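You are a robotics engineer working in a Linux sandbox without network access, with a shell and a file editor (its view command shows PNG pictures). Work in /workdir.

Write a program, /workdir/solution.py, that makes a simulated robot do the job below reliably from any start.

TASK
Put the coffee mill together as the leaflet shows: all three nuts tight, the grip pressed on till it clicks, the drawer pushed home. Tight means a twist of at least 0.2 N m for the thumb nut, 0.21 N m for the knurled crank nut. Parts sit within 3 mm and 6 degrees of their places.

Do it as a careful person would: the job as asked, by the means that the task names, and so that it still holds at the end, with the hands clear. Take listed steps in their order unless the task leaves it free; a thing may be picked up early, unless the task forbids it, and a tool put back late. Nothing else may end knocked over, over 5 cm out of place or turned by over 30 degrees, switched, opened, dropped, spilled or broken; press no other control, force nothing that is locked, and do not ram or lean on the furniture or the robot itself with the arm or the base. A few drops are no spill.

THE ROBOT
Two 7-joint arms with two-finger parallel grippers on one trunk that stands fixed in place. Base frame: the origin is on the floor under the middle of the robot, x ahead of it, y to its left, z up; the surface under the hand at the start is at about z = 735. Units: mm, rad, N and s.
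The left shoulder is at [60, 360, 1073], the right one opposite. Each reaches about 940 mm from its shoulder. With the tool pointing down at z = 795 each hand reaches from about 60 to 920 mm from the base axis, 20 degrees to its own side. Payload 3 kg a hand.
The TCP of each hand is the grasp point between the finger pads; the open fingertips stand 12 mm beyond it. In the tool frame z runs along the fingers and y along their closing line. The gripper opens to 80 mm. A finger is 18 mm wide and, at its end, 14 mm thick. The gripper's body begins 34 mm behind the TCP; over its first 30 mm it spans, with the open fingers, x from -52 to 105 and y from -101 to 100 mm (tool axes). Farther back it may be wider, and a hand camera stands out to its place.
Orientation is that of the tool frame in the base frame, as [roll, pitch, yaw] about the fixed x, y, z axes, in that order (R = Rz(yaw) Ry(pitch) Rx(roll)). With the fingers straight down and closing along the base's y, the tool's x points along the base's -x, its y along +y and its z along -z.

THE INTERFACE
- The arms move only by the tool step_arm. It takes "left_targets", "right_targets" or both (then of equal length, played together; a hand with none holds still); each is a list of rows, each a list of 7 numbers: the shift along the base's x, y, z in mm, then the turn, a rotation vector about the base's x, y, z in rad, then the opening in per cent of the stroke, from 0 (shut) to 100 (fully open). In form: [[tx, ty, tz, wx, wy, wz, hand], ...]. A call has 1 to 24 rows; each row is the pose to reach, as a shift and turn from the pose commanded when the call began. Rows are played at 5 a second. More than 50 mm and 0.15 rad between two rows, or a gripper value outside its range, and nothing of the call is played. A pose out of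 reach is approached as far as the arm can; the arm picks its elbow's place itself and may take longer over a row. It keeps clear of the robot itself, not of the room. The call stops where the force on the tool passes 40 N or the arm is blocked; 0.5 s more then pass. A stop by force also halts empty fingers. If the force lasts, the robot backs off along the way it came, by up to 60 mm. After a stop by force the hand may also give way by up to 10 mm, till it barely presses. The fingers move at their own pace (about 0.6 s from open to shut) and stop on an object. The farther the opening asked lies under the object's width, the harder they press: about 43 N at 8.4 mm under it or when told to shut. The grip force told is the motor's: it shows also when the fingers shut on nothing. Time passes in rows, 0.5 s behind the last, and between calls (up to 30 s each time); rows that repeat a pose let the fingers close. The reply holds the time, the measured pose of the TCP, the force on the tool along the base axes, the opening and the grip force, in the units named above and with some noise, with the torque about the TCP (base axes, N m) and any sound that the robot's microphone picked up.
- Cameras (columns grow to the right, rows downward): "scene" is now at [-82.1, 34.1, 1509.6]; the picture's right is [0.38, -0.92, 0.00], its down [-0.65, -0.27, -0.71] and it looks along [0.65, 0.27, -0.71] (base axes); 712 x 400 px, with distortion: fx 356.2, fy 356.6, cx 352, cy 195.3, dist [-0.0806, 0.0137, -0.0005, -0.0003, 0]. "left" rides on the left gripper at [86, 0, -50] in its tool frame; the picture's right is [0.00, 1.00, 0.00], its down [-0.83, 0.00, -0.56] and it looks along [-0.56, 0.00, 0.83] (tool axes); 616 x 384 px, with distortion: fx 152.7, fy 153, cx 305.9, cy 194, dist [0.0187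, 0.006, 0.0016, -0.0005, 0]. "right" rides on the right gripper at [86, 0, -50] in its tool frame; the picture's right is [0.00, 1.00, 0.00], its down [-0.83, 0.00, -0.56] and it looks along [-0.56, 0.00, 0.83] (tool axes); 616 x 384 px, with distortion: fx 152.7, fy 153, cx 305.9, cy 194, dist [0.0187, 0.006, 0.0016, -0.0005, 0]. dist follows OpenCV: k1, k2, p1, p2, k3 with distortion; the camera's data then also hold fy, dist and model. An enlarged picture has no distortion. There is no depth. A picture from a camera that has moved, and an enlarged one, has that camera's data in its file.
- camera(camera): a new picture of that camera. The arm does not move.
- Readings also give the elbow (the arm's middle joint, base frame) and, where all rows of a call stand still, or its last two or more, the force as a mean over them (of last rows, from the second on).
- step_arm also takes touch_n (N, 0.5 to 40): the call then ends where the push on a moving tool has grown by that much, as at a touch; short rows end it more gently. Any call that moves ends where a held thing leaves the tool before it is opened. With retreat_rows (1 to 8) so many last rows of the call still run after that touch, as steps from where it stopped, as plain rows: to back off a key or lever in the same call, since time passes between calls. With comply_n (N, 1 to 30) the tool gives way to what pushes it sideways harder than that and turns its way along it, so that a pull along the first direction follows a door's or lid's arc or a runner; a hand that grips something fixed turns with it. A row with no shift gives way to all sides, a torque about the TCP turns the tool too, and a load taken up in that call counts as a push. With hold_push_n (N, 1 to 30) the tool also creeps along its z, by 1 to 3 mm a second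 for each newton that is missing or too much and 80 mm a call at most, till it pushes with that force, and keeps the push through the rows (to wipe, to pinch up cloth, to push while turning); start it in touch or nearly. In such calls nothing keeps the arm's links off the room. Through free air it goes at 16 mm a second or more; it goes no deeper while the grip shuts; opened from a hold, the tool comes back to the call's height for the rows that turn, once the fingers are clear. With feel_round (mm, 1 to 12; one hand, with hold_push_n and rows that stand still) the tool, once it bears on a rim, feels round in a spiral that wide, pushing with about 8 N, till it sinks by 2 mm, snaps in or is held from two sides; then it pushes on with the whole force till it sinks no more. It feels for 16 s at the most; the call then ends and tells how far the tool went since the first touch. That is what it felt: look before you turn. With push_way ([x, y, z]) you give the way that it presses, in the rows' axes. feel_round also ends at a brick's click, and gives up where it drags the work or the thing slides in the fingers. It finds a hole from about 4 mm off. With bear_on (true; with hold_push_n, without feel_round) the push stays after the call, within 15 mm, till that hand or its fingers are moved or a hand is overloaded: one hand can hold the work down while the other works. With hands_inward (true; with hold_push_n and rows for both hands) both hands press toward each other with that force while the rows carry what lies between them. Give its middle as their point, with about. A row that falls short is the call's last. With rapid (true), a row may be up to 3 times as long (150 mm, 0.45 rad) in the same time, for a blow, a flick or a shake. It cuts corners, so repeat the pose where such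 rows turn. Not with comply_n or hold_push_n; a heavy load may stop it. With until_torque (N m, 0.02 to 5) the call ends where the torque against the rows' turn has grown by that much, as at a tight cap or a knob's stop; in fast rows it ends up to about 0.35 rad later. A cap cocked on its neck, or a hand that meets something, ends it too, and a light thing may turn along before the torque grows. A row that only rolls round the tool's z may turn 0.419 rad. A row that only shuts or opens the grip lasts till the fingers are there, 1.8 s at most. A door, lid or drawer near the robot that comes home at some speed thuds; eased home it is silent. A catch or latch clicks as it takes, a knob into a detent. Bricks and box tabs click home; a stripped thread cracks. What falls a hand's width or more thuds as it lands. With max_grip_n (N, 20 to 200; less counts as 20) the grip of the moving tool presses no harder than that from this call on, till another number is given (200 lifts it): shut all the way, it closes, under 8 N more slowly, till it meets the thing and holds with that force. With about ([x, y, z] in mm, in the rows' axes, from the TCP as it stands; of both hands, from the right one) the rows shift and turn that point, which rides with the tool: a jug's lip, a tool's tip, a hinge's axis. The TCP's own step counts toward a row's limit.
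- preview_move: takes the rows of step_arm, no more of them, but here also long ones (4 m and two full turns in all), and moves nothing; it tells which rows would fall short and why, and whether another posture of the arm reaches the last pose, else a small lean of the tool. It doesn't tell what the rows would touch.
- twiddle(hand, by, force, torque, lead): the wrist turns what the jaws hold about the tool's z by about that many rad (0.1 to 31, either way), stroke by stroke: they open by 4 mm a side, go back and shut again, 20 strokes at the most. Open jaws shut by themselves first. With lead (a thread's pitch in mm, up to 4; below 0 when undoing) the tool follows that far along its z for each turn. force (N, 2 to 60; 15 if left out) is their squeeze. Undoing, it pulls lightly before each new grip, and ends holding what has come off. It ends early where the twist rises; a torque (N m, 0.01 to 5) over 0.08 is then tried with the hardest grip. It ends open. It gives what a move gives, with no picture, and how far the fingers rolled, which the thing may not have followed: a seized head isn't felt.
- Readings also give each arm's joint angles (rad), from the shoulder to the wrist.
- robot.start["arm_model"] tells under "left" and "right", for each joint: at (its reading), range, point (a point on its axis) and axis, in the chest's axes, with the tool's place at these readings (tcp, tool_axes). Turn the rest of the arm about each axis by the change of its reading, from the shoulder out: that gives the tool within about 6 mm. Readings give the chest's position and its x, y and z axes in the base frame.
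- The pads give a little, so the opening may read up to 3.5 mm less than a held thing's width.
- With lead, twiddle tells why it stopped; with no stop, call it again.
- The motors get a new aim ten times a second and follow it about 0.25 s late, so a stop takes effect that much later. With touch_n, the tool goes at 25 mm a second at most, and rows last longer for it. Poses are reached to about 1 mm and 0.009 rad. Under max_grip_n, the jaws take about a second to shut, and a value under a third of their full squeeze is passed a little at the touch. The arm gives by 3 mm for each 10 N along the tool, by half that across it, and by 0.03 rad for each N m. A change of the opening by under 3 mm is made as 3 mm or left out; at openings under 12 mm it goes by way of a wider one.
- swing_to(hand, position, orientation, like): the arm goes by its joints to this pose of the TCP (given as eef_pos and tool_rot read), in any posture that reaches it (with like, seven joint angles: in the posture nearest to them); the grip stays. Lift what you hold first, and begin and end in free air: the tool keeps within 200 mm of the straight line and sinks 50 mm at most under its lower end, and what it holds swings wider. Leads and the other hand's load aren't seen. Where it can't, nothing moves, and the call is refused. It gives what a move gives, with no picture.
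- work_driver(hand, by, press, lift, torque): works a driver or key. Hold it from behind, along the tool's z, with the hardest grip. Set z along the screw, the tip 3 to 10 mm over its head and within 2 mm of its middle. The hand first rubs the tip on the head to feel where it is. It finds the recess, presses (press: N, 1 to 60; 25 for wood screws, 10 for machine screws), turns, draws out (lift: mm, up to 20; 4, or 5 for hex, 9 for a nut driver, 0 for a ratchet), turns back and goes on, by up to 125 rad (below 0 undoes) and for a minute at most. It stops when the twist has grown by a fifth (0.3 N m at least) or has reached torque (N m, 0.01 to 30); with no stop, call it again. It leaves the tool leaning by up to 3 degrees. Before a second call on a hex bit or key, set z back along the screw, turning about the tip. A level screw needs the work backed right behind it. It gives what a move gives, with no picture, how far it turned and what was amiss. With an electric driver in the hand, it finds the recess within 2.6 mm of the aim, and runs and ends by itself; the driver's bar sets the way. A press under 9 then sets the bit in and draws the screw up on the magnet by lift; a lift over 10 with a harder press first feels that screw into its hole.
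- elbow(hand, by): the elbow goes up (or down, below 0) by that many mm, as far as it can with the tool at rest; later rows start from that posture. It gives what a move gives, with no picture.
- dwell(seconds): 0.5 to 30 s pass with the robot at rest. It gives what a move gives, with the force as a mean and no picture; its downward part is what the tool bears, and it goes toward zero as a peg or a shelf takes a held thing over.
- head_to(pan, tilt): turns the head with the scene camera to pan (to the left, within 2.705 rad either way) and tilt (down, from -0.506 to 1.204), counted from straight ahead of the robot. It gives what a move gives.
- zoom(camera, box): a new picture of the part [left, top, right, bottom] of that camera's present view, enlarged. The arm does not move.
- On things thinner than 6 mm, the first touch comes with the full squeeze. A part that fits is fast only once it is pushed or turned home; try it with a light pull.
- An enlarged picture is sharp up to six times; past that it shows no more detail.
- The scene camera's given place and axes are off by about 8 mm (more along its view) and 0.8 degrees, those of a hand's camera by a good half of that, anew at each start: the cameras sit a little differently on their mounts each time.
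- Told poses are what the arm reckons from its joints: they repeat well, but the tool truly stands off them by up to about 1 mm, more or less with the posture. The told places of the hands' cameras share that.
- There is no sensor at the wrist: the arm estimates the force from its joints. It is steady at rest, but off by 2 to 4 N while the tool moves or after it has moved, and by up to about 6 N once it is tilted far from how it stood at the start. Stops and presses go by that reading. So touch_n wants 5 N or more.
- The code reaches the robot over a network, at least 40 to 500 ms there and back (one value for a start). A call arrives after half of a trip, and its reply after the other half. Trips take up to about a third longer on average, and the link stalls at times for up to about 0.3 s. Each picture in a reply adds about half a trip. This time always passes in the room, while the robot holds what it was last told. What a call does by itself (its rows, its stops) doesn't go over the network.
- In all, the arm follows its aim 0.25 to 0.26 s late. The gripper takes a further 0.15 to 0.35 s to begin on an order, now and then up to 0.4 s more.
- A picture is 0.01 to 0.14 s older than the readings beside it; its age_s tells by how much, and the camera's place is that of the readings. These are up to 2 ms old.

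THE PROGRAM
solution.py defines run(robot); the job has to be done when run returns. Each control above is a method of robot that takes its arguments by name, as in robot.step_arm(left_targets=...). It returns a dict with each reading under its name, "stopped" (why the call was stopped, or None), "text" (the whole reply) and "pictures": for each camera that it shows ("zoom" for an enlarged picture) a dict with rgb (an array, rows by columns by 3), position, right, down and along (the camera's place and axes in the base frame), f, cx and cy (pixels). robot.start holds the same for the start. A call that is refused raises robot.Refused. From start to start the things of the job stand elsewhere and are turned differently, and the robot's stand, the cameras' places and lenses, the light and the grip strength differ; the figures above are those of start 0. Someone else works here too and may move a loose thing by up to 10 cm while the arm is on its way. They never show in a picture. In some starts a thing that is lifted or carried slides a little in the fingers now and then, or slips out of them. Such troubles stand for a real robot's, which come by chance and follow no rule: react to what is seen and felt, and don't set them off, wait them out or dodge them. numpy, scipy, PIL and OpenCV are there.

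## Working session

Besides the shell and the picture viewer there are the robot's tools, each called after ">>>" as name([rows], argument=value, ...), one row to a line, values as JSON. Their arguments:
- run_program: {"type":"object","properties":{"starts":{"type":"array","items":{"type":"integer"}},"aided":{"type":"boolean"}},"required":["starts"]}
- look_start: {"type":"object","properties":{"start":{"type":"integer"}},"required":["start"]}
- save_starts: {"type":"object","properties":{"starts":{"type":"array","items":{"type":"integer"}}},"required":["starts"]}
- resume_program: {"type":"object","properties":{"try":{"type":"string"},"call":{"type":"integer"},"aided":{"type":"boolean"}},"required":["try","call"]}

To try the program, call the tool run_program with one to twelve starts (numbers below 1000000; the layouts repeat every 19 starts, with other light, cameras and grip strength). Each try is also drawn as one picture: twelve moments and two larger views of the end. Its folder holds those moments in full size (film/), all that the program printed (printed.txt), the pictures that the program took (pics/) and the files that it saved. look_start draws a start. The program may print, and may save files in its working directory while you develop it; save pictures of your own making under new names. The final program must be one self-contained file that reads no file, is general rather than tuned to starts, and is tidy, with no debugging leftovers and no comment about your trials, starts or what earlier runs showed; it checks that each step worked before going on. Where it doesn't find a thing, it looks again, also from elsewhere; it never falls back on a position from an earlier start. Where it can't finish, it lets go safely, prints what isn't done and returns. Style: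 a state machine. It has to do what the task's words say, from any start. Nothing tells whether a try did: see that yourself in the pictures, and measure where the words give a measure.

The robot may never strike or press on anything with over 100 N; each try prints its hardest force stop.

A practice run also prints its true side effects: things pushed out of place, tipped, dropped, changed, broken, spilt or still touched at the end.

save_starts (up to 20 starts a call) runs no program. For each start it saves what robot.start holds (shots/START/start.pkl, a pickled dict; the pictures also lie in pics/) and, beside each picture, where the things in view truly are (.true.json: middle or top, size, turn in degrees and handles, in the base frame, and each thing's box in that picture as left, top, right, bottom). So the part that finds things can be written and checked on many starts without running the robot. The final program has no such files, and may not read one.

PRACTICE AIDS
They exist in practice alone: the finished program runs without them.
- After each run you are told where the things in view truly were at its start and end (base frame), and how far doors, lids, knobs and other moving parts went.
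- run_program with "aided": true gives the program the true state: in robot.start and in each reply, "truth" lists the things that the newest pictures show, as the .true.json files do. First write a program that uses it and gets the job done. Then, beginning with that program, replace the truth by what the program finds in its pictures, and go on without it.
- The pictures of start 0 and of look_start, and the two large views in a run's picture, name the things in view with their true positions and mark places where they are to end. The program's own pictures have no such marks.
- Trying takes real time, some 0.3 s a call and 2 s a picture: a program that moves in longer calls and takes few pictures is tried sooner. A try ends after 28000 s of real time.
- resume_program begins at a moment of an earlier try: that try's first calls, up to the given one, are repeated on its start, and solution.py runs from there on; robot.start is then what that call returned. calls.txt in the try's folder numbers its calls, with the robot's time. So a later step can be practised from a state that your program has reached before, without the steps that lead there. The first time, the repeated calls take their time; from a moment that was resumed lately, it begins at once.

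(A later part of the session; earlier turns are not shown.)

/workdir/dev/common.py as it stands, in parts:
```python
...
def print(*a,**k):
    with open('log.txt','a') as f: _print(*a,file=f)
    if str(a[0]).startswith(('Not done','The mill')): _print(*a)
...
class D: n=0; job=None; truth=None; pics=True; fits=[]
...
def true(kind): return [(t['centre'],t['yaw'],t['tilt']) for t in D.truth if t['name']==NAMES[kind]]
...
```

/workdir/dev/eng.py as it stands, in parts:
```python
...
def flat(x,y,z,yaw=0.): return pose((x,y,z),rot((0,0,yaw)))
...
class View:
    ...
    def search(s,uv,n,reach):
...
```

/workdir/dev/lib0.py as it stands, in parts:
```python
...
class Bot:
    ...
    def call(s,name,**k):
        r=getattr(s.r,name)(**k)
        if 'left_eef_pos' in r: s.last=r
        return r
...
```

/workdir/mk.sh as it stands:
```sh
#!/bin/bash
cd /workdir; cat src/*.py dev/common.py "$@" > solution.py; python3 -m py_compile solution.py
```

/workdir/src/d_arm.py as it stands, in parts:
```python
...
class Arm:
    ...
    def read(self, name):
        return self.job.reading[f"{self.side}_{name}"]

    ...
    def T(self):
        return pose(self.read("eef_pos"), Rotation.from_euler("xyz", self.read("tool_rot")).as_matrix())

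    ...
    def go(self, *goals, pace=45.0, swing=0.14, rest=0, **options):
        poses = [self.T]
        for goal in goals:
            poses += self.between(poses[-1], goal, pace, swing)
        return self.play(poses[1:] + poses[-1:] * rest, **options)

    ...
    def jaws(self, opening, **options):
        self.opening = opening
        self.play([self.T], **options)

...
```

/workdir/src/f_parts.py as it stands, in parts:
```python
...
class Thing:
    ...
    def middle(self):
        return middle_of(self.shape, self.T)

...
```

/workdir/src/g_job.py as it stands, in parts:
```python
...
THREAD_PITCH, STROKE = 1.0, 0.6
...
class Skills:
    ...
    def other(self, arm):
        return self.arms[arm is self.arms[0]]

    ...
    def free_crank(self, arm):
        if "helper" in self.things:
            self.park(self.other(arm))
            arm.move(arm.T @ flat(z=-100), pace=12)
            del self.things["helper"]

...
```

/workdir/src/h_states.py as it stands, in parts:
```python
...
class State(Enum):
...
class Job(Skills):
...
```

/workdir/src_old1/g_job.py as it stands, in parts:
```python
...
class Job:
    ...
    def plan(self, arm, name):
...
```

View /workdir/runs/048_start57/film.png

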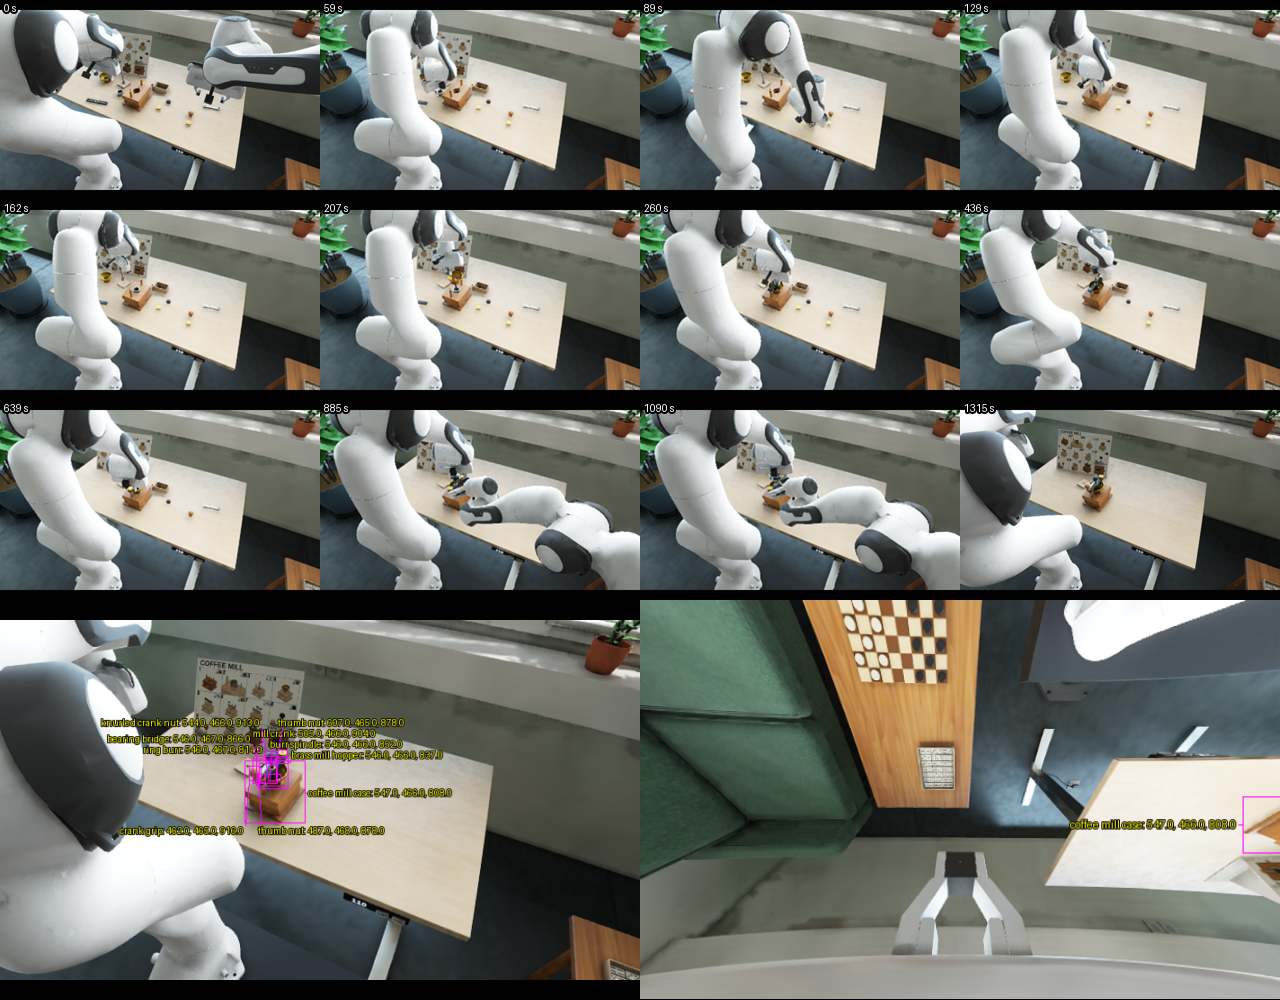

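```bash
cd /workdir && cat src/b_parts.py; grep -h "inspect hopper" runs/04[14]_start*/log.txt | cut -c1-150
```

```text
# ---------------------------------------------------------------- the mill's parts (mm, origin in the foot)

TABLE = 734.5
FLOOR, WALL, DECK, SHOULDER, POST_X, CRANK_ARM, BLOCK = 12.7, 53.7, 80.5, 126.7, 60.0, 81.7, 14.0


class Card(Solid):
    """The leaflet: a tent card that is known by its rim and the lines of its printed grid."""

    SLOPE = np.array([0, 0.438, 0.899])

    def __init__(self):
        super().__init__(*[Box(212, (14 * k, 195 - 4.5 * k), (29 * k, 29 * k + 29)) for k in range(10)])

    def outline(self, eye, gap):
        lines = [((-201, v), (201, v)) for v in (10, 98, 184, 271)] + [((-210, 0), (210, 0))]
        lines += [((u, 10), (u, 271)) for u in (-210, -201, -100.5, 0, 100.5, 201, 210)]
        return np.vstack([segment(*[(u, 0, 0) + v * self.SLOPE for u, v in line], 2 * gap) for line in lines])


SHAPES = dict(
    case=Solid(
        Solid(Box(78.8, 64.8, (0, FLOOR)), Box(65.9, WALL, (FLOOR, 52.4)), Box(73.9, 57.8, (52.4, DECK)),
              *[Placed(Turned([(6.4, DECK), (6.4, SHOULDER), (3, SHOULDER), (3, 146.3), (2, 147.3)]), flat(x))
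                for x in (-POST_X, POST_X)],
              holes=[Box(29.6, (-WALL, 41), (FLOOR, 52.4)), Box(28.5, 4.6, (66, DECK)),
                     Turned([(16.5, 52.4), (16.5, 66), (21.6, 66), (21.6, DECK)])]),
        Solid(Box(20, 8.4, (54, 62.3)), holes=[rod(4.6, 54, 62.3)])),
    ring=Solid(rod(21, 0, 27), Box(27.6, 3.6, (0, 13)), holes=[Turned([(14.5, 0), (17.2, 27)])]),
    spindle=Solid(Turned([(4, -8), (4, 0), (13.3, 0), (7.1, 27), (6, 27), (6, 93.6)]),
                  Box(3.4, 3.4, (93.6, 105)), Turned([(3, 105), (3, 117.2), (2, 118.2)])),
    leaflet=Card(),
    block=Solid(Box(35, 35, (0, BLOCK))),
    hopper=Solid(Turned([(29.4, 0), (29.4, 2), (24.8, 2), (24.8, 14.7), (37.2, 24), (42.85, 33), (44.85, 45)], smooth=(4, 5)),
                 holes=[Turned([(21.8, 0), (21.8, 15.4), (33.7, 24), (40.1, 33), (42.9, 45)], smooth=(2, 3))]),
    bridge=Solid(Box(71, 10.8, (0, 10)), rod(9.8, 10, 10.4),
                 holes=[rod(6.5, 0, 10.4), *[Placed(rod(4.1, 0, 10), flat(x)) for x in (-POST_X, POST_X)]]),
    thumb=Solid(Turned([(8.5, 0), (8.5, 3.9), (12.5, 3.9), (13.3, 5), (13.3, 14), (12.3, 15)]), holes=[rod(3.3, 0, 15)]),
    crank=Solid(Box(10.9, 10.9, (0, 11.9)), Box((10.9, 90.2), 6.55, (0, 8.8)),
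                Placed(Turned([(4, 8.8), (4, 25.8), (2.8, 27)]), flat(CRANK_ARM)), holes=[Box(4.2, 4.2, (0, 11.9))]),
    knurled=Solid(Turned([(9, 0), (9, 3.7), (14.6, 5.4), (14.6, 15.6), (13.6, 16.7), (7, 19.8), (1, 20)], smooth=(3, 4, 5, 6)),
                  holes=[rod(3.2, 0, 12)]),
    grip=Solid(Turned([(10.5, 0), (10.5, 7.9), (15.3, 17), (15.55, 24.6), (14.5, 29.6), (10.6, 32.5), (4, 34.2)],
                      smooth=(1, 2, 3, 4, 5, 6))),
    drawer=Solid(Box(28.3, (0, 91.4), (0, 37.5)), Box(32.7, (-8.4, 0), (0.5, 38.6)),
                 Placed(Turned([(5, 8.4), (5, 15.6), (9.5, 19.5), (9.5, 26.4), (8, 28.6)]),
                        pose((0, 0, 20.6), rot((PI / 2, 0, 0)))),
                 holes=[Box(25.4, (3.1, 88), (2.6, 37.5))]))


def hand_shape(opening):
    """The gripper in its tool frame."""
    half = opening / 2
    fingers = [Box(width, sorted((side * (half + near), side * (half + far))), z)
               for side in (-1, 1)
               for width, near, far, z in ((9, 0, 14.5, (-5.5, 12)), (10, 7, 20, (-14, -5.5)),
                                           (10.5, 12, 26.5, (-24, -14)), (10.5, 8, 26.5, (-34, -24)))]
    return Solid(*fingers, Box(21, 102, (-60, -34)), Box(31, 104, (-105, -60)), Box((-52, -21), 16, (-80, -37)),
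                 Box((68, 106), 15, (-78, -37)), Box((21, 70), 9, (-105, -62)), Box(46, 104, (-160, -98)))


SHAPES["helper"] = hand_shape(0)
SHAPES["stand"] = Solid(SHAPES["block"], Placed(SHAPES["spindle"], flat(z=BLOCK)))


def pad_edges(opening):
    """The crisp edges of both finger pads that the hand's camera sees."""
    x, top, mid, groove, deep = 8.8, -5.4, 3.38, 2.19, 1.57
    rim = [(x, 7, top), (x, 0, top), (groove, 0, top), (0, deep, top), (-groove, 0, top), (-x, 0, top), (-x, 7, top)]
    lines = list(zip(rim, rim[1:])) + [
        ((x, deep, mid), (x, 0, mid + groove)), ((x, deep, mid), (x, 0, mid - groove)),
        ((6.89, 0.5, 11.3), (6.89, 8, 11.3)), ((-x, 0, top), (-x, 0, mid - groove)),
        ((x, 9.51, top + 1), (x, 9.51, 9)), ((x, 14.23, top + 1), (x, 14.23, 9))]
    found = []
    for side in (-1, 1):
        for line in lines:
            a, b = (np.array(line) + (0, opening / 2, 0)) * (1, side, 1)
            found.append(segment(a + 0.3 * unit(b - a), b - 0.3 * unit(b - a), 0.5))
    return np.vstack(found)
   [130] inspect hopper 0.67 [ 0.05  0.43 -1.21] yaw -0.24 tilt [ 1.9  -0.16]
   [136] inspect hopper 0.98 [-0.3   0.18  0.3 ] yaw -0.36 tilt [-0.11 -0.33]
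   [92] inspect hopper 0.98 [ 0.53 -0.27  0.12] yaw 0.17 tilt [-0.09 -0.02]
   [92] inspect hopper 0.94 [-0.35  0.04 -0.08] yaw -0.16 tilt [ 0.05 -0.1 ]
   [154] inspect hopper 0.97 [-0.47  0.39  0.21] yaw -0.22 tilt [ 0.03 -0.1 ]
   [94] inspect hopper 0.97 [-0.93  0.98  0.42] yaw 0.49 tilt [-0.04 -0.05]
   [91] inspect hopper 0.97 [-0.38 -0.9  -0.18] yaw 0.84 tilt [ 0.08 -0.14]
   [95] inspect hopper 0.93 [-0.64  0.11 -0.39] yaw -0.34 tilt [-0.02 -0.05]
   [357] inspect hopper 0.98 [-0.62  0.17  0.44] yaw -0.31 tilt [ 0.04 -0.05]
   [164] inspect hopper 0.99 [ 0.58 -0.17  0.15] yaw 0.54 tilt [-0.14 -0.06]
   [93] inspect hopper 0.96 [-1.12  0.49  0.1 ] yaw -0.51 tilt [ 0.1  -0.04]
   [97] inspect hopper 0.97 [-0.12 -0.3   0.05] yaw -0.31 tilt [ 0.09 -0.1 ]
   [110] inspect hopper 0.98 [-0.02 -0.89  0.41] yaw -0.18 tilt [0.09 0.04]
   [112] inspect hopper 0.93 [0.25 0.32 0.26] yaw -0.04 tilt [-0.    0.07]
   [94] inspect hopper 0.98 [ 0.04  1.03 -0.22] yaw -0.17 tilt [-0.19 -0.03]
   [103] inspect hopper 0.96 [-0.11 -0.53 -0.02] yaw -0.05 tilt [-0.22  0.14]
   [97] inspect hopper 0.98 [-0.4   0.27  0.44] yaw -0.82 tilt [ 0.06 -0.02]
   [156] inspect hopper 0.97 [-0.98 -0.35  0.36] yaw -0.02 tilt [ 0.12 -0.18]
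   [104] inspect hopper 0.96 [-0.04  0.49 -0.31] yaw -0.17 tilt [ 0.04 -0.06]
   [117] inspect hopper 0.99 [ 0.71 -0.61  0.19] yaw 0.27 tilt [-0.26  0.16]
   [139] inspect hopper 0.98 [ 0.21 -0.54  0.62] yaw -0.47 tilt [-0.14 -0.04]
```

```bash
cd /workdir && for d in runs/04[14]_start*; do echo "$d $(grep -A1 'inspect hopper' $d/log.txt | grep TRUE | cut -c1-120)"; done; grep -h "crank off" runs/044_start*/log.txt | cut -c1-60 | paste - - - | head -30; sed -n 1,40p final_v1.py
```

```text
runs/041_start27    TRUE [([482.0, 439.0, 837.0], -73.0, 0)] case [([483.0, 439.0, 808.0], 2.0, 0)] crank [([456.0, 57.0, 748.0], 82.0, 0
runs/041_start28    TRUE [([587.0, 389.0, 837.0], 99.0, 0)] case [([588.0, 388.0, 808.0], 32.0, 0)] crank [([497.0, 123.0, 748.0], -111.0
runs/041_start29    TRUE [([698.0, 342.0, 837.0], 177.0, 0)] case [([698.0, 341.0, 808.0], -167.0, 0)] crank [([576.0, -12.0, 748.0], -86
runs/041_start30 
runs/041_start31 
runs/041_start32 
runs/041_start33    TRUE [([616.0, 409.0, 837.0], 175.0, 0)] case [([615.0, 409.0, 808.0], -2.0, 0)] crank [([533.0, 267.0, 748.0], -136.
runs/041_start34    TRUE [([667.0, 395.0, 837.0], 140.0, 0)] case [([668.0, 395.0, 808.0], -177.0, 0)] crank [([632.0, 30.0, 748.0], -121
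runs/041_start35    TRUE [([676.0, 483.0, 837.0], 118.0, 0)] case [([675.0, 484.0, 808.0], -88.0, 0)] crank [([489.0, 188.0, 748.0], -111
runs/041_start36    TRUE [([666.0, -119.0, 837.0], -13.0, 0)] case [([666.0, -118.0, 808.0], -16.0, 0)] crank [([742.0, -488.0, 748.0], -
runs/041_start37    TRUE [([756.0, 197.0, 837.0], -82.0, 0)] case [([756.0, 196.0, 808.0], -25.0, 0)] crank [([710.0, 2.0, 748.0], -40.0,
runs/041_start45    TRUE [([625.0, 369.0, 837.0], 18.0, 0)] case [([626.0, 369.0, 808.0], 5.0, 0)] crank [([443.0, 137.0, 748.0], 84.0, 0
runs/044_start30    TRUE [([524.0, 401.0, 837.0], 125.0, 0)] case [([524.0, 401.0, 808.0], 176.0, 0)] crank [([629.0, 287.0, 748.0], 3.0,
runs/044_start31    TRUE [([642.0, 373.0, 837.0], 3.0, 0)] case [([642.0, 372.0, 808.0], -39.0, 0)] crank [([503.0, 116.0, 748.0], 149.0,
runs/044_start33    TRUE [([615.0, 409.0, 837.0], 170.0, 0)] case [([615.0, 409.0, 808.0], -2.0, 0)] crank [([533.0, 267.0, 748.0], -136.
runs/044_start38    TRUE [([546.0, 468.0, 837.0], 35.0, 0)] case [([547.0, 468.0, 808.0], 179.0, 0)] crank [([684.0, 20.0, 748.0], -81.0,
runs/044_start39    TRUE [([788.0, 289.0, 837.0], -168.0, 0)] case [([788.0, 288.0, 808.0], -103.0, 0)] crank [([544.0, 190.0, 748.0], 0.
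runs/044_start40    TRUE [([626.0, 312.0, 837.0], -168.0, 0)] case [([626.0, 311.0, 808.0], -163.0, 0)] crank [([637.0, -55.0, 748.0], -1
runs/044_start41    TRUE [([768.0, 334.0, 837.0], -131.0, 0)] case [([767.0, 334.0, 808.0], -123.0, 0)] crank [([580.0, 101.0, 748.0], -6
runs/044_start42    TRUE [([670.0, 389.0, 837.0], -166.0, 0)] case [([671.0, 388.0, 808.0], 26.0, 0)] crank [([709.0, 45.0, 748.0], 163.0
runs/044_start43    TRUE [([684.0, 389.0, 837.0], 123.0, 0)] case [([685.0, 387.0, 808.0], -92.0, 0)] crank [([643.0, 154.0, 748.0], -58.
runs/044_start44    TRUE [([614.0, 420.0, 837.0], -59.0, 0)] case [([614.0, 419.0, 808.0], -174.0, 0)] crank [([446.0, 226.0, 748.0], -79
runs/044_start46    TRUE [([482.0, 440.0, 837.0], 117.0, 0)] case [([483.0, 439.0, 808.0], 2.0, 0)] crank [([456.0, 57.0, 748.0], 82.0, 0
runs/044_start47    TRUE [([588.0, 389.0, 837.0], -150.0, 0)] case [([587.0, 388.0, 808.0], 32.0, 0)] crank [([497.0, 123.0, 748.0], -111
   [554] crank off 126.1 [614.65 405.79 890.59] yaw -128.18 	   [563] crank off 85.1 [614.94 406.2  890.66] yaw -87.12 ti	   [572] crank off 61.7 [614.75 405.91 890.55] yaw -63.60 ti
   [581] crank off -0.5 [614.88 406.15 890.64] yaw -1.85 til	   [702] crank off -0.9 [614.97 406.43 890.86] yaw -1.15 til	   [516] crank off -72.7 [546.72 466.21 890.83] yaw -109.05 
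   [525] crank off 0.1 [544.24 467.06 891.02] yaw 178.35 til	   [607] crank off 1.0 [543.92 467.12 890.9 ] yaw 177.32 til	   [533] crank off 19.8 [786.87 285.98 890.76] yaw -125.44 t
   [542] crank off 0.6 [786.87 287.82 890.78] yaw -106.26 ti	   [623] crank off -3.9 [788.68 287.65 890.1 ] yaw -101.94 t	   [632] crank off 0.5 [788.5  286.77 890.01] yaw -106.23 ti
   [469] crank off -41.6 [624.3  312.91 890.8 ] yaw -121.47 	   [478] crank off 1.3 [624.11 311.36 890.87] yaw -164.32 ti	   [543] crank off 2.3 [624.13 311.94 890.4 ] yaw -165.33 ti
   [552] crank off -1.2 [623.95 311.2  890.65] yaw -161.79 t	   [529] crank off 3.0 [766.5  334.78 891.01] yaw -126.68 ti	   [538] crank off 0.1 [766.14 335.18 891.07] yaw -123.86 ti
   [640] crank off 0.0 [767.18 334.48 890.09] yaw -124.82 ti	   [582] crank off 148.8 [668.81 385.47 890.68] yaw -122.77 	   [592] crank off 0.9 [668.96 387.2  890.75] yaw 24.61 tilt
   [697] crank off 0.8 [668.64 386.85 891.  ] yaw 24.54 tilt	   [557] crank off 22.8 [683.65 387.28 890.55] yaw -116.00 t	   [566] crank off -0.3 [683.66 387.01 890.56] yaw -92.93 ti
   [651] crank off -0.0 [683.78 387.51 890.57] yaw -93.24 ti	   [499] crank off -54.5 [615.43 417.01 890.44] yaw -119.05 	   [508] crank off -1.1 [614.51 417.35 890.46] yaw -172.30 t
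   [572] crank off -1.0 [613.71 417.88 890.34] yaw -172.42 t	   [546] crank off 115.0 [482.32 437.95 890.86] yaw -112.56 	   [555] crank off 43.2 [482.25 438.12 891.02] yaw -40.78 ti
   [564] crank off -1.3 [482.08 438.23 890.99] yaw 3.56 tilt	   [630] crank off -1.0 [481.85 438.12 891.01] yaw 3.42 tilt	   [610] crank off 144.6 [582.46 394.28 891.84] yaw -114.90 
   [620] crank off 0.0 [582.86 394.83 891.86] yaw 29.78 tilt	   [798] crank off 1.1 [573.81 409.17 892.04] yaw 28.51 tilt	
"""Puts the coffee mill together in the leaflet's order.

The parts are found and measured by fitting their outlines to the hand cameras' pictures. A state machine
(`Job`, at the end) fetches, fits, fastens and checks one part after the other, and looks again for any
part that was moved or has left the fingers. Lengths are in mm, poses are 4 x 4 matrices in the base frame.
"""
from contextlib import suppress
from enum import Enum, auto
from functools import cached_property
from itertools import product
from typing import NamedTuple

import cv2
import numpy as np
from numpy.linalg import inv
from scipy.spatial import ConvexHull, cKDTree
from scipy.spatial.transform import Rotation

PI = np.pi


class Trouble(Exception):
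    """A step did not go as meant."""


# ---------------------------------------------------------------- poses

def rot(vector):
    return Rotation.from_rotvec(vector).as_matrix()


def rotvec(matrix):
    return Rotation.from_matrix(matrix).as_rotvec()


def pose(place=(0, 0, 0), turn=None):
    T = np.eye(4)
    T[:3, 3] = place
    if turn is not None:
        T[:3, :3] = turn
```

```bash
cd /workdir && grep -A14 "crank off 126.1" runs/044_start33/log.txt | grep -v " fit " | cut -c1-220; echo; grep -A8 "crank off 115.0" runs/044_start46/log.txt | grep -v " fit "| cut -c1-220; echo; grep -B3 "crank off" runs/04[1]_start*/log.txt | grep "torque\|crank off" | cut -c1-130 | head -70
```

```text
   [554] crank off 126.1 [614.65 405.79 890.59] yaw -128.18 tilt [ 0.01 -0.01]
   ! 558 step_arm ['stopped in row 11 (left hand): the torque grew by the amount asked; the commanded pose is now the measured one']
   [563] crank off 85.1 [614.94 406.2  890.66] yaw -87.12 tilt [0.02 0.01]
   ! 567 step_arm ['stopped in row 7 (left hand): the torque grew by the amount asked; the commanded pose is now the measured one']
   [572] crank off 61.7 [614.75 405.91 890.55] yaw -63.60 tilt [0.01 0.05]

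   [546] crank off 115.0 [482.32 437.95 890.86] yaw -112.56 tilt [ 0.01 -0.02]
   ! 550 step_arm ['stopped in row 18 (left hand): the torque grew by the amount asked; the commanded pose is now the measured one']

runs/041_start27/log.txt:   [500] crank off 116.4 [483.36 437.56 891.09] yaw -114.27 tilt [ 0.02 -0.  ]
runs/041_start27/log.txt:   [509] crank off 86.2 [483.59 437.98 890.95] yaw -83.91 tilt [-0.    0.03]
runs/041_start27/log.txt:   [518] crank off -0.1 [483.53 438.62 891.06] yaw 2.22 tilt [-0.01  0.01]
runs/041_start27/log.txt:   [585] crank off -1.3 [483.61 438.68 891.35] yaw 3.35 tilt [-0.02 -0.  ]
runs/041_start28/log.txt:   [487] crank off 148.9 [587.28 387.94 891.06] yaw -116.17 tilt [0.   0.02]
runs/041_start28/log.txt:   [497] crank off 5.0 [587.33 388.97 891.2 ] yaw 27.86 tilt [-0.02  0.02]
runs/041_start28/log.txt:   [506] crank off 1.1 [587.05 389.17 891.28] yaw 31.63 tilt [-0.02  0.03]
runs/041_start28/log.txt:   [588] crank off 1.2 [587.22 389.15 891.15] yaw 31.56 tilt [-0.    0.02]
runs/041_start29/log.txt:   [509] crank off -41.6 [698.53 341.17 891.22] yaw -124.62 tilt [0.01 0.03]
runs/041_start29/log.txt:   [518] crank off 0.0 [698.05 341.16 891.31] yaw -166.06 tilt [-0.02 -0.01]
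runs/041_start29/log.txt:   [586] crank off 1.1 [698.56 341.86 890.86] yaw -168.03 tilt [-0.01  0.  ]
runs/041_start34/log.txt:   [636] crank off -51.7 [667.67 393.78 891.26] yaw -124.94 tilt [0.01 0.03]
runs/041_start34/log.txt:   [646] crank off -0.6 [665.82 393.55 891.38] yaw -176.12 tilt [-0.01  0.04]
runs/041_start34/log.txt:   [749] crank off 0.6 [664.92 394.99 891.14] yaw -177.23 tilt [-0.03  0.02]
runs/041_start35/log.txt:   [466] crank off 23.8 [652.96 451.19 890.6 ] yaw -113.30 tilt [-0.    0.02]
runs/041_start35/log.txt:   [475] crank off 1.0 [653.65 451.54 890.69] yaw -90.34 tilt [-0.   -0.05]
runs/041_start35/log.txt:   [557] crank off 3.1 [653.09 449.93 890.86] yaw -92.41 tilt [-0.  0.]
runs/041_start35/log.txt:   [566] crank off 0.4 [653.49 451.42 890.82] yaw -89.74 tilt [-0.01 -0.  ]
runs/041_start36/log.txt:   [454] crank off -171.3 [ 665.37 -120.02  890.89] yaw 155.22 tilt [0.   0.04]
runs/041_start36/log.txt:   [464] crank off -0.5 [ 666.74 -120.2   890.93] yaw -15.51 tilt [0.02 0.03]
runs/041_start36/log.txt:   [531] crank off 0.4 [ 667.36 -119.79  890.39] yaw -16.45 tilt [0.01 0.01]
runs/041_start37/log.txt:   [551] crank off 108.0 [754.57 193.2  890.39] yaw -133.36 tilt [ 0.01 -0.02]
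runs/041_start37/log.txt:   [561] crank off -1.0 [755.21 193.83 890.29] yaw -24.50 tilt [-0.  0.]
runs/041_start37/log.txt:   [633] crank off 0.9 [755.82 193.53 890.39] yaw -26.35 tilt [-0.01 -0.  ]
runs/041_start45/log.txt:   [731] crank off 131.7 [622.32 369.26 891.02] yaw -126.22 tilt [0.02 0.02]
runs/041_start45/log.txt:   [741] crank off -1.5 [622.1  369.76 891.09] yaw 6.80 tilt [-0.01 -0.05]
runs/041_start45/log.txt:   [819] crank off -1.5 [621.8  370.54 891.19] yaw 6.73 tilt [-0.02 -0.  ]
```

```bash
cd /workdir && for d in runs/044_start*; do echo "== $d"; grep -h "\] stroke" $d/log.txt | tail -7 | sed -E 's/\(left hand\): the torque grew by the amount//; s/\(right hand\): the torque grew by the amoun//' | awk '{$1=$1};1' | sed -E 's/\] \[ *[-0-9. ]+\] [0-9.]+ \[[-0-9. ]+\]/]/; s/tilt.*//' | cut -c1-110; done
```

```text
== runs/044_start30
== runs/044_start31
== runs/044_start33
[514] stroke 0.25 None [-0.23, 0.1, 0.02] yaw 34.26 
[518] stroke 0.25 None [0.07, -0.01, 0.07] yaw 34.61 
[522] stroke 0.25 stopped in row 8 [-0.14, 0.14, 0.03] yaw 2.18 
[526] stroke 0.5 stopped in row 3 [-0.02, 0.22, -0.1] yaw -26.81 
[530] stroke 0.25 stopped in row 2 [-0.01, 0.33, -0.03] yaw -31.51 
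[534] stroke 0.5 stopped in row 4 [0.08, 0.08, -0.03] yaw -19.31 
[538] stroke 0.25 stopped in row 4 [0.01, 0.19, 0.0] yaw -21.89 
== runs/044_start38
[470] stroke 0.25 None [0.16, -0.17, 0.14] yaw 34.21 
[474] stroke 0.25 None [0.2, -0.09, 0.07] yaw 34.49 
[484] stroke 0.25 stopped in row 10 [0.04, 0.03, 0.12] yaw 21.89 
[488] stroke 0.5 None [-0.07, 0.02, 0.04] yaw 34.49 
[492] stroke 0.25 stopped in row 11 [0.24, 0.01, 0.19] yaw 33.40 
[496] stroke 0.5 stopped in row 4 [0.09, 0.0, 0.12] yaw -18.33 
[500] stroke 0.25 stopped in row 11 [0.31, -0.16, 0.16] yaw 29.56 
== runs/044_start39
[492] stroke 0.25 None [0.01, 0.16, -0.04] yaw 34.32 
[496] stroke 0.25 None [0.24, 0.11, -0.03] yaw 34.32 
[500] stroke 0.25 stopped in row 9 [0.06, 0.07, 0.02] yaw 14.49 
[504] stroke 0.5 None [0.18, -0.04, 0.15] yaw 33.80 
[508] stroke 0.25 stopped in row 3 [0.02, 0.04, 0.04] yaw -29.97 
[512] stroke 0.5 None [-0.18, -0.04, 0.52] yaw 33.75 
[516] stroke 0.25 stopped in row 3 [0.03, -0.05, 0.08] yaw -29.56 
== runs/044_start40
[428] stroke 0.25 None [0.03, -0.42, 0.17] yaw 34.09 
[432] stroke 0.25 None [-0.15, -0.23, 0.18] yaw 34.32 
[436] stroke 0.25 stopped in row 6 [-0.05, -0.28, 0.12] yaw -2.46 
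[440] stroke 0.5 None [0.1, -0.37, 0.29] yaw 34.09 
[444] stroke 0.25 stopped in row 3 [-0.13, -0.22, 0.12] yaw -29.39 
[448] stroke 0.5 stopped in row 11 [0.06, -0.35, 0.2] yaw 33.63 
[452] stroke 0.25 stopped in row 3 [-0.06, -0.17, 0.09] yaw -29.79 
== runs/044_start41
[489] stroke 0.25 None [0.04, 0.04, 0.0] yaw 34.38 
[493] stroke 0.25 None [0.12, -0.16, 0.07] yaw 34.21 
[497] stroke 0.25 stopped in row 11 [0.14, 0.07, -0.01] yaw 32.08 
[501] stroke 0.5 None [0.09, -0.02, 0.36] yaw 34.32 
[505] stroke 0.25 stopped in row 3 [0.1, 0.1, -0.05] yaw -29.80 
[509] stroke 0.5 stopped in row 4 [0.02, 0.01, 0.02] yaw -21.77 
[513] stroke 0.25 stopped in row 3 [0.16, -0.02, 0.01] yaw -25.21 
== runs/044_start42
[536] stroke 0.5 None [-0.01, 0.09, 0.14] yaw 34.20 
[540] stroke 0.25 None [0.24, -0.06, 0.15] yaw 34.66 
[550] stroke 0.25 stopped in row 4 [0.1, -0.25, 0.03] yaw -13.29 
[554] stroke 0.5 stopped in row 11 [-0.13, -0.21, 0.25] yaw 33.75 
[558] stroke 0.25 stopped in row 3 [0.16, -0.05, 0.05] yaw -30.08 
[562] stroke 0.5 stopped in row 4 [0.09, -0.08, -0.06] yaw -22.29 
[566] stroke 0.25 stopped in row 3 [-0.23, -0.06, 0.18] yaw -26.18 
== runs/044_start43
[510] stroke 0.25 None [0.15, 0.07, 0.03] yaw 34.78 
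[520] stroke 0.25 None [0.06, -0.17, 0.15] yaw 34.72 
[524] stroke 0.25 stopped in row 5 [0.2, 0.03, 0.15] yaw -11.92 
[528] stroke 0.5 None [-0.27, 0.05, 0.33] yaw 34.43 
[532] stroke 0.25 stopped in row 5 [0.02, 0.13, 0.15] yaw -12.95 
[536] stroke 0.5 None [-0.1, 0.07, 0.53] yaw 33.80 
[540] stroke 0.25 stopped in row 3 [0.08, 0.18, 0.24] yaw -30.88 
== runs/044_start44
[453] stroke 0.25 None [-0.37, -0.02, -0.01] yaw 34.49 
[457] stroke 0.25 None [-0.31, 0.29, 0.2] yaw 33.75 
[467] stroke 0.25 stopped in row 3 [-0.26, 0.07, 0.07] yaw -26.07 
[471] stroke 0.5 None [-0.06, -0.05, 0.36] yaw 33.69 
[475] stroke 0.25 stopped in row 3 [-0.23, -0.07, -0.04] yaw -28.19 
[479] stroke 0.5 stopped in row 6 [-0.06, 0.07, -0.05] yaw -0.63 
[483] stroke 0.25 stopped in row 3 [-0.14, -0.04, -0.06] yaw -30.48 
== runs/044_start46
[505] stroke 0.5 stopped in row 11 [-0.74, 0.21, -0.25] yaw 29.68 
[509] stroke 0.25 None [-0.13, 0.15, 0.09] yaw 33.92 
[513] stroke 0.25 stopped in row 3 [-0.37, 0.18, -0.06] yaw -29.97 
[517] stroke 0.5 stopped in row 5 [-0.6, 0.43, 0.0] yaw -6.88 
[521] stroke 0.25 stopped in row 3 [-0.39, 0.07, -0.14] yaw -29.68 
[525] stroke 0.5 stopped in row 10 [-0.63, -0.02, -0.05] yaw 18.33 
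[529] stroke 0.25 stopped in row 3 [-0.52, 0.15, -0.15] yaw -26.47 
== runs/044_start47
[563] stroke 0.25 None [-0.1, 0.08, 0.21] yaw 34.15 
[567] stroke 0.25 None [-0.06, -0.08, 0.26] yaw 34.43 
[577] stroke 0.25 stopped in row 3 [0.05, 0.17, 0.12] yaw -18.62 
[581] stroke 0.5 None [-0.03, 0.02, 0.33] yaw 34.20 
[585] stroke 0.25 stopped in row 4 [0.04, 0.06, 0.06] yaw -17.42 
[589] stroke 0.5 stopped in row 6 [-0.16, -0.12, -0.05] yaw -9.74 
[593] stroke 0.25 stopped in row 3 [-0.14, 0.11, -0.11] yaw -28.13 
```

```bash
cd /workdir
python3 - <<'E'
import glob,re
for d in sorted(glob.glob('/workdir/runs/03[5-8]_*')+glob.glob('/workdir/runs/04[14]_*')):
    try: L=open(d+'/log.txt').read().splitlines()
    except: continue
    out=[]
    for l in L:
        m=re.search(r"twiddle \['fingers rolled: ([-\d.]+)', 'strokes: (\d+)'(.*)",l)
        if m: out.append(f"tw{float(m[1]):.0f}/{m[2]}"+('T' if 'twist' in m[3] else 'H' if 'hard' in m[3] else '?' if 'stop' in m[3] else ''))
        m=re.search(r"inspect (thumb\d) [\d.]+ \[ *([-\d.]+) +([-\d.]+) +([-\d.]+)",l)
        if m: out.append(f"{float(m[4]):.1f}")
        if 'PLAN thumb2' in l: out.append('|')
    print(d[-11:],' '.join(out))
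E
```

```text
035_start19 
035_start20 6.1 tw19/7 3.4 tw18/7 0.3 tw2/4T -0.1 0.1 | 6.0 tw18/7 2.8 tw18/7 0.5 tw1/2T 0.2 0.2
035_start21 6.0 tw19/7 2.8 tw19/8T 0.3 0.3 | 6.3 tw19/7 3.1 tw19/8T 0.1 0.2
035_start23 6.2 tw19/7 3.1 tw19/8 0.1 tw0/2T 0.3 0.2 | 5.8 tw19/7 3.1 tw19/7 -0.1 tw0/2T 0.3 0.2
035_start24 5.7 tw19/7 3.1 tw19/7 0.1 tw0/2T 0.2 0.1 | 5.8 tw19/7 3.0 tw19/7 0.2 tw1/2T 0.1 0.1
035_start25 5.9 tw19/7 3.2 tw19/7 0.3 tw0/2T 0.3 0.4 | 5.9 tw18/7 2.8 tw18/7 -0.1 tw1/3T -0.3 -0.2
041_start27 5.8 tw18/7 2.9 tw18/7 0.5 tw1/3T -0.1 -0.0 | 6.2 tw18/7 2.9 tw18/7 0.2 tw1/3T -0.0 -0.0
041_start28 5.6 tw18/7 3.0 tw18/7 0.2 tw1/2T -0.3 -0.1 | | 6.0 tw19/7 2.7 tw19/8T 0.3 0.3
041_start29 6.1 tw19/7 2.7 tw19/7 0.1 tw0/2T 0.1 0.1 | | 6.1 tw19/7 3.0 tw19/7 -0.2 tw0/2T -0.1 -0.2
041_start30 
041_start31 
041_start32 
041_start33 5.8 tw19/7 2.5 tw19/7 -0.4 tw0/2T -0.5 -0.4 | |
041_start34 6.0 tw19/7 3.1 tw19/7 -0.4 tw1/2T 0.1 -0.0 | 5.8 tw19/7 3.0 tw19/7 0.2 tw3/5T 0.5 0.3
041_start35 6.2 tw18/7 2.4 tw18/7 0.0 tw1/2T 0.1 0.2 | 5.8 tw19/7 3.1 tw19/7 -0.4 tw1/2T -0.2 -0.3
041_start36 5.7 tw18/7 2.5 tw18/7 0.2 tw2/3T -0.1 -0.1 | 6.0 tw18/7 3.5 tw18/7 0.7 tw3/4T 0.1 0.2
041_start37 5.9 tw19/7 3.3 tw19/7 0.1 tw1/2T 0.3 0.4 | 6.3 tw18/7 3.7 tw18/7 0.7 tw3/4T 0.4 0.2
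041_start45 5.9 tw19/7 2.8 tw19/7 0.1 tw1/2T 0.5 0.4 | 5.7 tw19/7 3.0 tw19/7 -0.3 tw0/2T 0.1 -0.1
044_start30 5.6 tw19/7 2.9 tw19/7 0.4 tw1/2T 0.2 0.2 | | 5.5 tw18/7 2.8 tw18/7 -0.2 tw1/3T -0.3 -0.2
044_start31 5.9 tw19/7 2.2 tw19/7 -0.4 tw0/2T -0.4 -0.4 | 5.6 tw18/7 4.7 1.5 2.9 tw18/7 0.8 tw1/3T 0.2 0.3
044_start33 6.0 tw18/7 2.8 tw18/7 0.4 tw1/2T 0.2 0.3 | | 5.8 tw18/7 3.0 tw19/7 -0.1 tw1/2T -0.1 -0.1
044_start38 6.0 tw19/7 3.1 tw19/7 0.7 tw0/2T 0.5 0.5 | 6.3 tw18/7 3.4 tw18/7 0.2 tw1/3T 0.0 0.3
044_start39 6.1 tw19/7 3.3 tw18/7 1.0 tw2/4T 0.9 1.0 | | 6.9 tw18/7 4.3 tw18/7 0.7 tw1/3T 1.6 1.4
044_start40 5.8 tw19/7 4.1 tw19/8T 0.4 0.6 | 6.1 tw19/7 3.2 tw19/7 0.2 tw1/2T 0.3 0.4
044_start41 5.9 tw18/7 3.1 tw18/7 -0.2 tw2/3T -0.2 -0.2 | | 5.8 tw18/7 3.1 tw18/7 -0.1 tw1/2T -0.3 -0.2
044_start42 6.0 tw19/7 3.0 tw18/8T -0.3 -0.1 | | 6.3 tw19/7 3.5 tw19/7 0.9 tw0/2T 0.4 0.5
044_start43 6.2 tw18/7 3.0 tw18/7 0.2 tw1/2T 0.2 0.3 | 5.8 tw19/7 2.8 tw19/8 0.0 tw0/2T 0.1 -0.0
044_start44 5.8 tw19/7 3.0 tw19/7 -0.2 tw0/2T -0.2 -0.1 | 6.1 tw18/7 2.9 tw18/7 0.4 tw1/3T 0.0 0.1
044_start46 5.9 tw19/7 2.9 tw19/8T 0.2 0.2 | 7.0 tw18/7 3.5 tw18/7 0.4 tw1/3T -0.0 0.0
044_start47 5.4 tw19/7 2.8 tw19/8 -0.4 tw0/2T -0.4 -0.3 | | 6.5 tw19/7 3.3 tw19/8 0.1 tw0/2T 0.6 0.5
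```

```bash
cd /workdir && python3 - <<'E'
import glob,re,numpy as np
for d in sorted(glob.glob('/workdir/runs/04[14]_*')):
    try: L=open(d+'/log.txt').read().splitlines()
    except: continue
    out=[];vals=[]
    for l in L:
        m=re.search(r"\] stroke ([\d.]+) (None|stopped in row (\d+)).*?\[([-\d.]+), ([-\d.]+), ([-\d.]+)\]",l)
        if m:
            out.append(f"{'H' if m[1]=='0.5' else ''}{round(100*float(m[6]))}"+(f"!{m[3]}" if m[3] else '')); vals.append(float(m[6]))
    if vals: print(d[-11:],len(out),f'early mean {np.mean(vals[:-10]):.2f} sd {np.std(vals[:-10]):.2f} max {max(vals[:-10]):.2f} stops',sum('!' in o for o in out[:-10]),'|',' '.join(out[-11:]))
E
```

```text
041_start27 38 early mean 0.03 sd 0.09 max 0.19 stops 2 | 9 -2!4 H8 -7 6 -6 18!5 H-9 -16!3 H14!7 13!2
041_start28 35 early mean -0.01 sd 0.06 max 0.21 stops 3 | 5 0!11 H-1 9 1 8 -3!7 H9 -3!6 H-3 -1!6
041_start29 43 early mean -0.01 sd 0.09 max 0.16 stops 2 | 8 5!6 H0 -4 9 10 6!9 H-2!10 17!4 H5!5 7!3
041_start34 45 early mean -0.01 sd 0.12 max 0.18 stops 5 | -12 -4 2 -12 16 18 1!7 H-10!5 -6!3 H19!11 -25!2
041_start35 37 early mean 0.11 sd 0.08 max 0.32 stops 0 | 17 12 1!7 H9 9 6 10!3 H41 10!11 H51 -5!4
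041_start36 42 early mean -0.07 sd 0.09 max 0.13 stops 5 | -6!4 H-11 -10 -5 -6 -4 -9!5 H15 -3!2 H16 -2!3
041_start37 38 early mean 0.11 sd 0.05 max 0.21 stops 1 | 12 13!6 H16 13 17 20 4!11 H32 10!7 H7!11 7!3
041_start45 39 early mean 0.15 sd 0.05 max 0.26 stops 0 | 26 25 27 9!4 H15 18 7!3 H8!5 6!3 H3!6 15!3
044_start33 43 early mean 0.01 sd 0.09 max 0.15 stops 8 | 13 -16!4 H-2 3 2 7 3!8 H-10!3 -3!2 H-3!4 0!4
044_start38 38 early mean 0.09 sd 0.06 max 0.21 stops 1 | 1 17 9 5 14 7 12!10 H4 19!11 H12!4 16!11
044_start39 37 early mean 0.07 sd 0.07 max 0.24 stops 1 | 0 9 12 6 -4 -3 2!9 H15 4!3 H52 8!3
044_start40 41 early mean 0.14 sd 0.05 max 0.24 stops 0 | 20 7 1 2 17 18 12!6 H29 12!3 H20!11 9!3
044_start41 37 early mean 0.03 sd 0.06 max 0.16 stops 1 | 7 0 0 0 0 7 -1!11 H36 -5!3 H2!4 1!3
044_start42 40 early mean 0.08 sd 0.06 max 0.22 stops 1 | -2 3 6 10!10 H14 15 3!4 H25!11 5!3 H-6!4 18!3
044_start43 39 early mean 0.21 sd 0.09 max 0.44 stops 7 | H29 17 16 21 3 15 15!5 H33 15!5 H53 24!3
044_start44 45 early mean 0.03 sd 0.09 max 0.31 stops 7 | -2 12!11 H-10 2 -1 20 7!3 H36 -4!3 H-5!6 -6!3
044_start46 45 early mean -0.10 sd 0.11 max 0.13 stops 8 | -5 10!5 H-8 -13!4 H-25!11 9 -6!3 H0!5 -14!3 H-5!10 -15!3
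044_start47 39 early mean 0.14 sd 0.06 max 0.26 stops 1 | 23 20!3 H27 20 21 26 12!3 H33 6!4 H-5!6 -11!3
```

```bash
cd /workdir && cp -r src src_old8 && cat > dev/e_ratchet.py <<'E'
REC=[]
def ratchet(j,arm):
    helper=j.other(arm); middle,wide=arm.T,arm.opening
    def rec(tag,s,k):
        REC.append(dict(tag=tag,s=s,k=k,n=D.n,t=j.reading['t'],M=arm.read('wrist_torque'),F=arm.force,w=arm.width,gf=arm.read('grip_force'),T=arm.T,q=arm.read('joint angles'),
                        hF=helper.force,hM=helper.read('wrist_torque'),hT=helper.T))
    def truth(s):
        j.call('zoom',camera=arm.side,box=[200.,100.,420.,330.])
        y={k:[t[1] for t in true(k)] for k in('case','spindle','crank','knurled')}
        REC.append(dict(tag='truth',s=s,y=y,z=true('knurled'))); pickle.dump(REC,open('rec.pkl','wb'))
        return (y['knurled'] or [0])[0]-(y['crank'] or [0])[0]
    last,still=truth(-3),0
    for s in range(-2,56):
        arm.go(middle@flat(z=min(max(s,0)*0.18,4.5),yaw=-STROKE)); rec('back',s,0)
        arm.jaws(0 if s>=0 else wide-4); rec('grip',s,0)
        for k in range(6):
            stop=arm.go(arm.T@flat(z=0.04,yaw=0.2),swing=0.12); rec('step',s,k)
        arm.jaws(wide); rec('open',s,0)
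        if s>=24 or s%6==0:
            now=truth(s); turned=(last-now+180)%360-180; last=now
            print('stroke',s,'turned',turned,[r['M'][2] for r in REC if r['tag']=='step' and r['s']==s])
            still+=s>25 and turned<30
            if still>=6: break
    arm.go(middle@flat(z=4.5)); pickle.dump(REC,open('rec.pkl','wb'))
    return True
Job.ratchet=ratchet
def on_align(j):
    j.free_crank(j.other(j.plan.arm)); return State.FINISH
Job.on_align=on_align
D.pics=False
E
./mk.sh dev/trace.py dev/e_ratchet.py; df -h . | tail -1
```

```text
/dev/vda        252G   12G   70G  15% /
```

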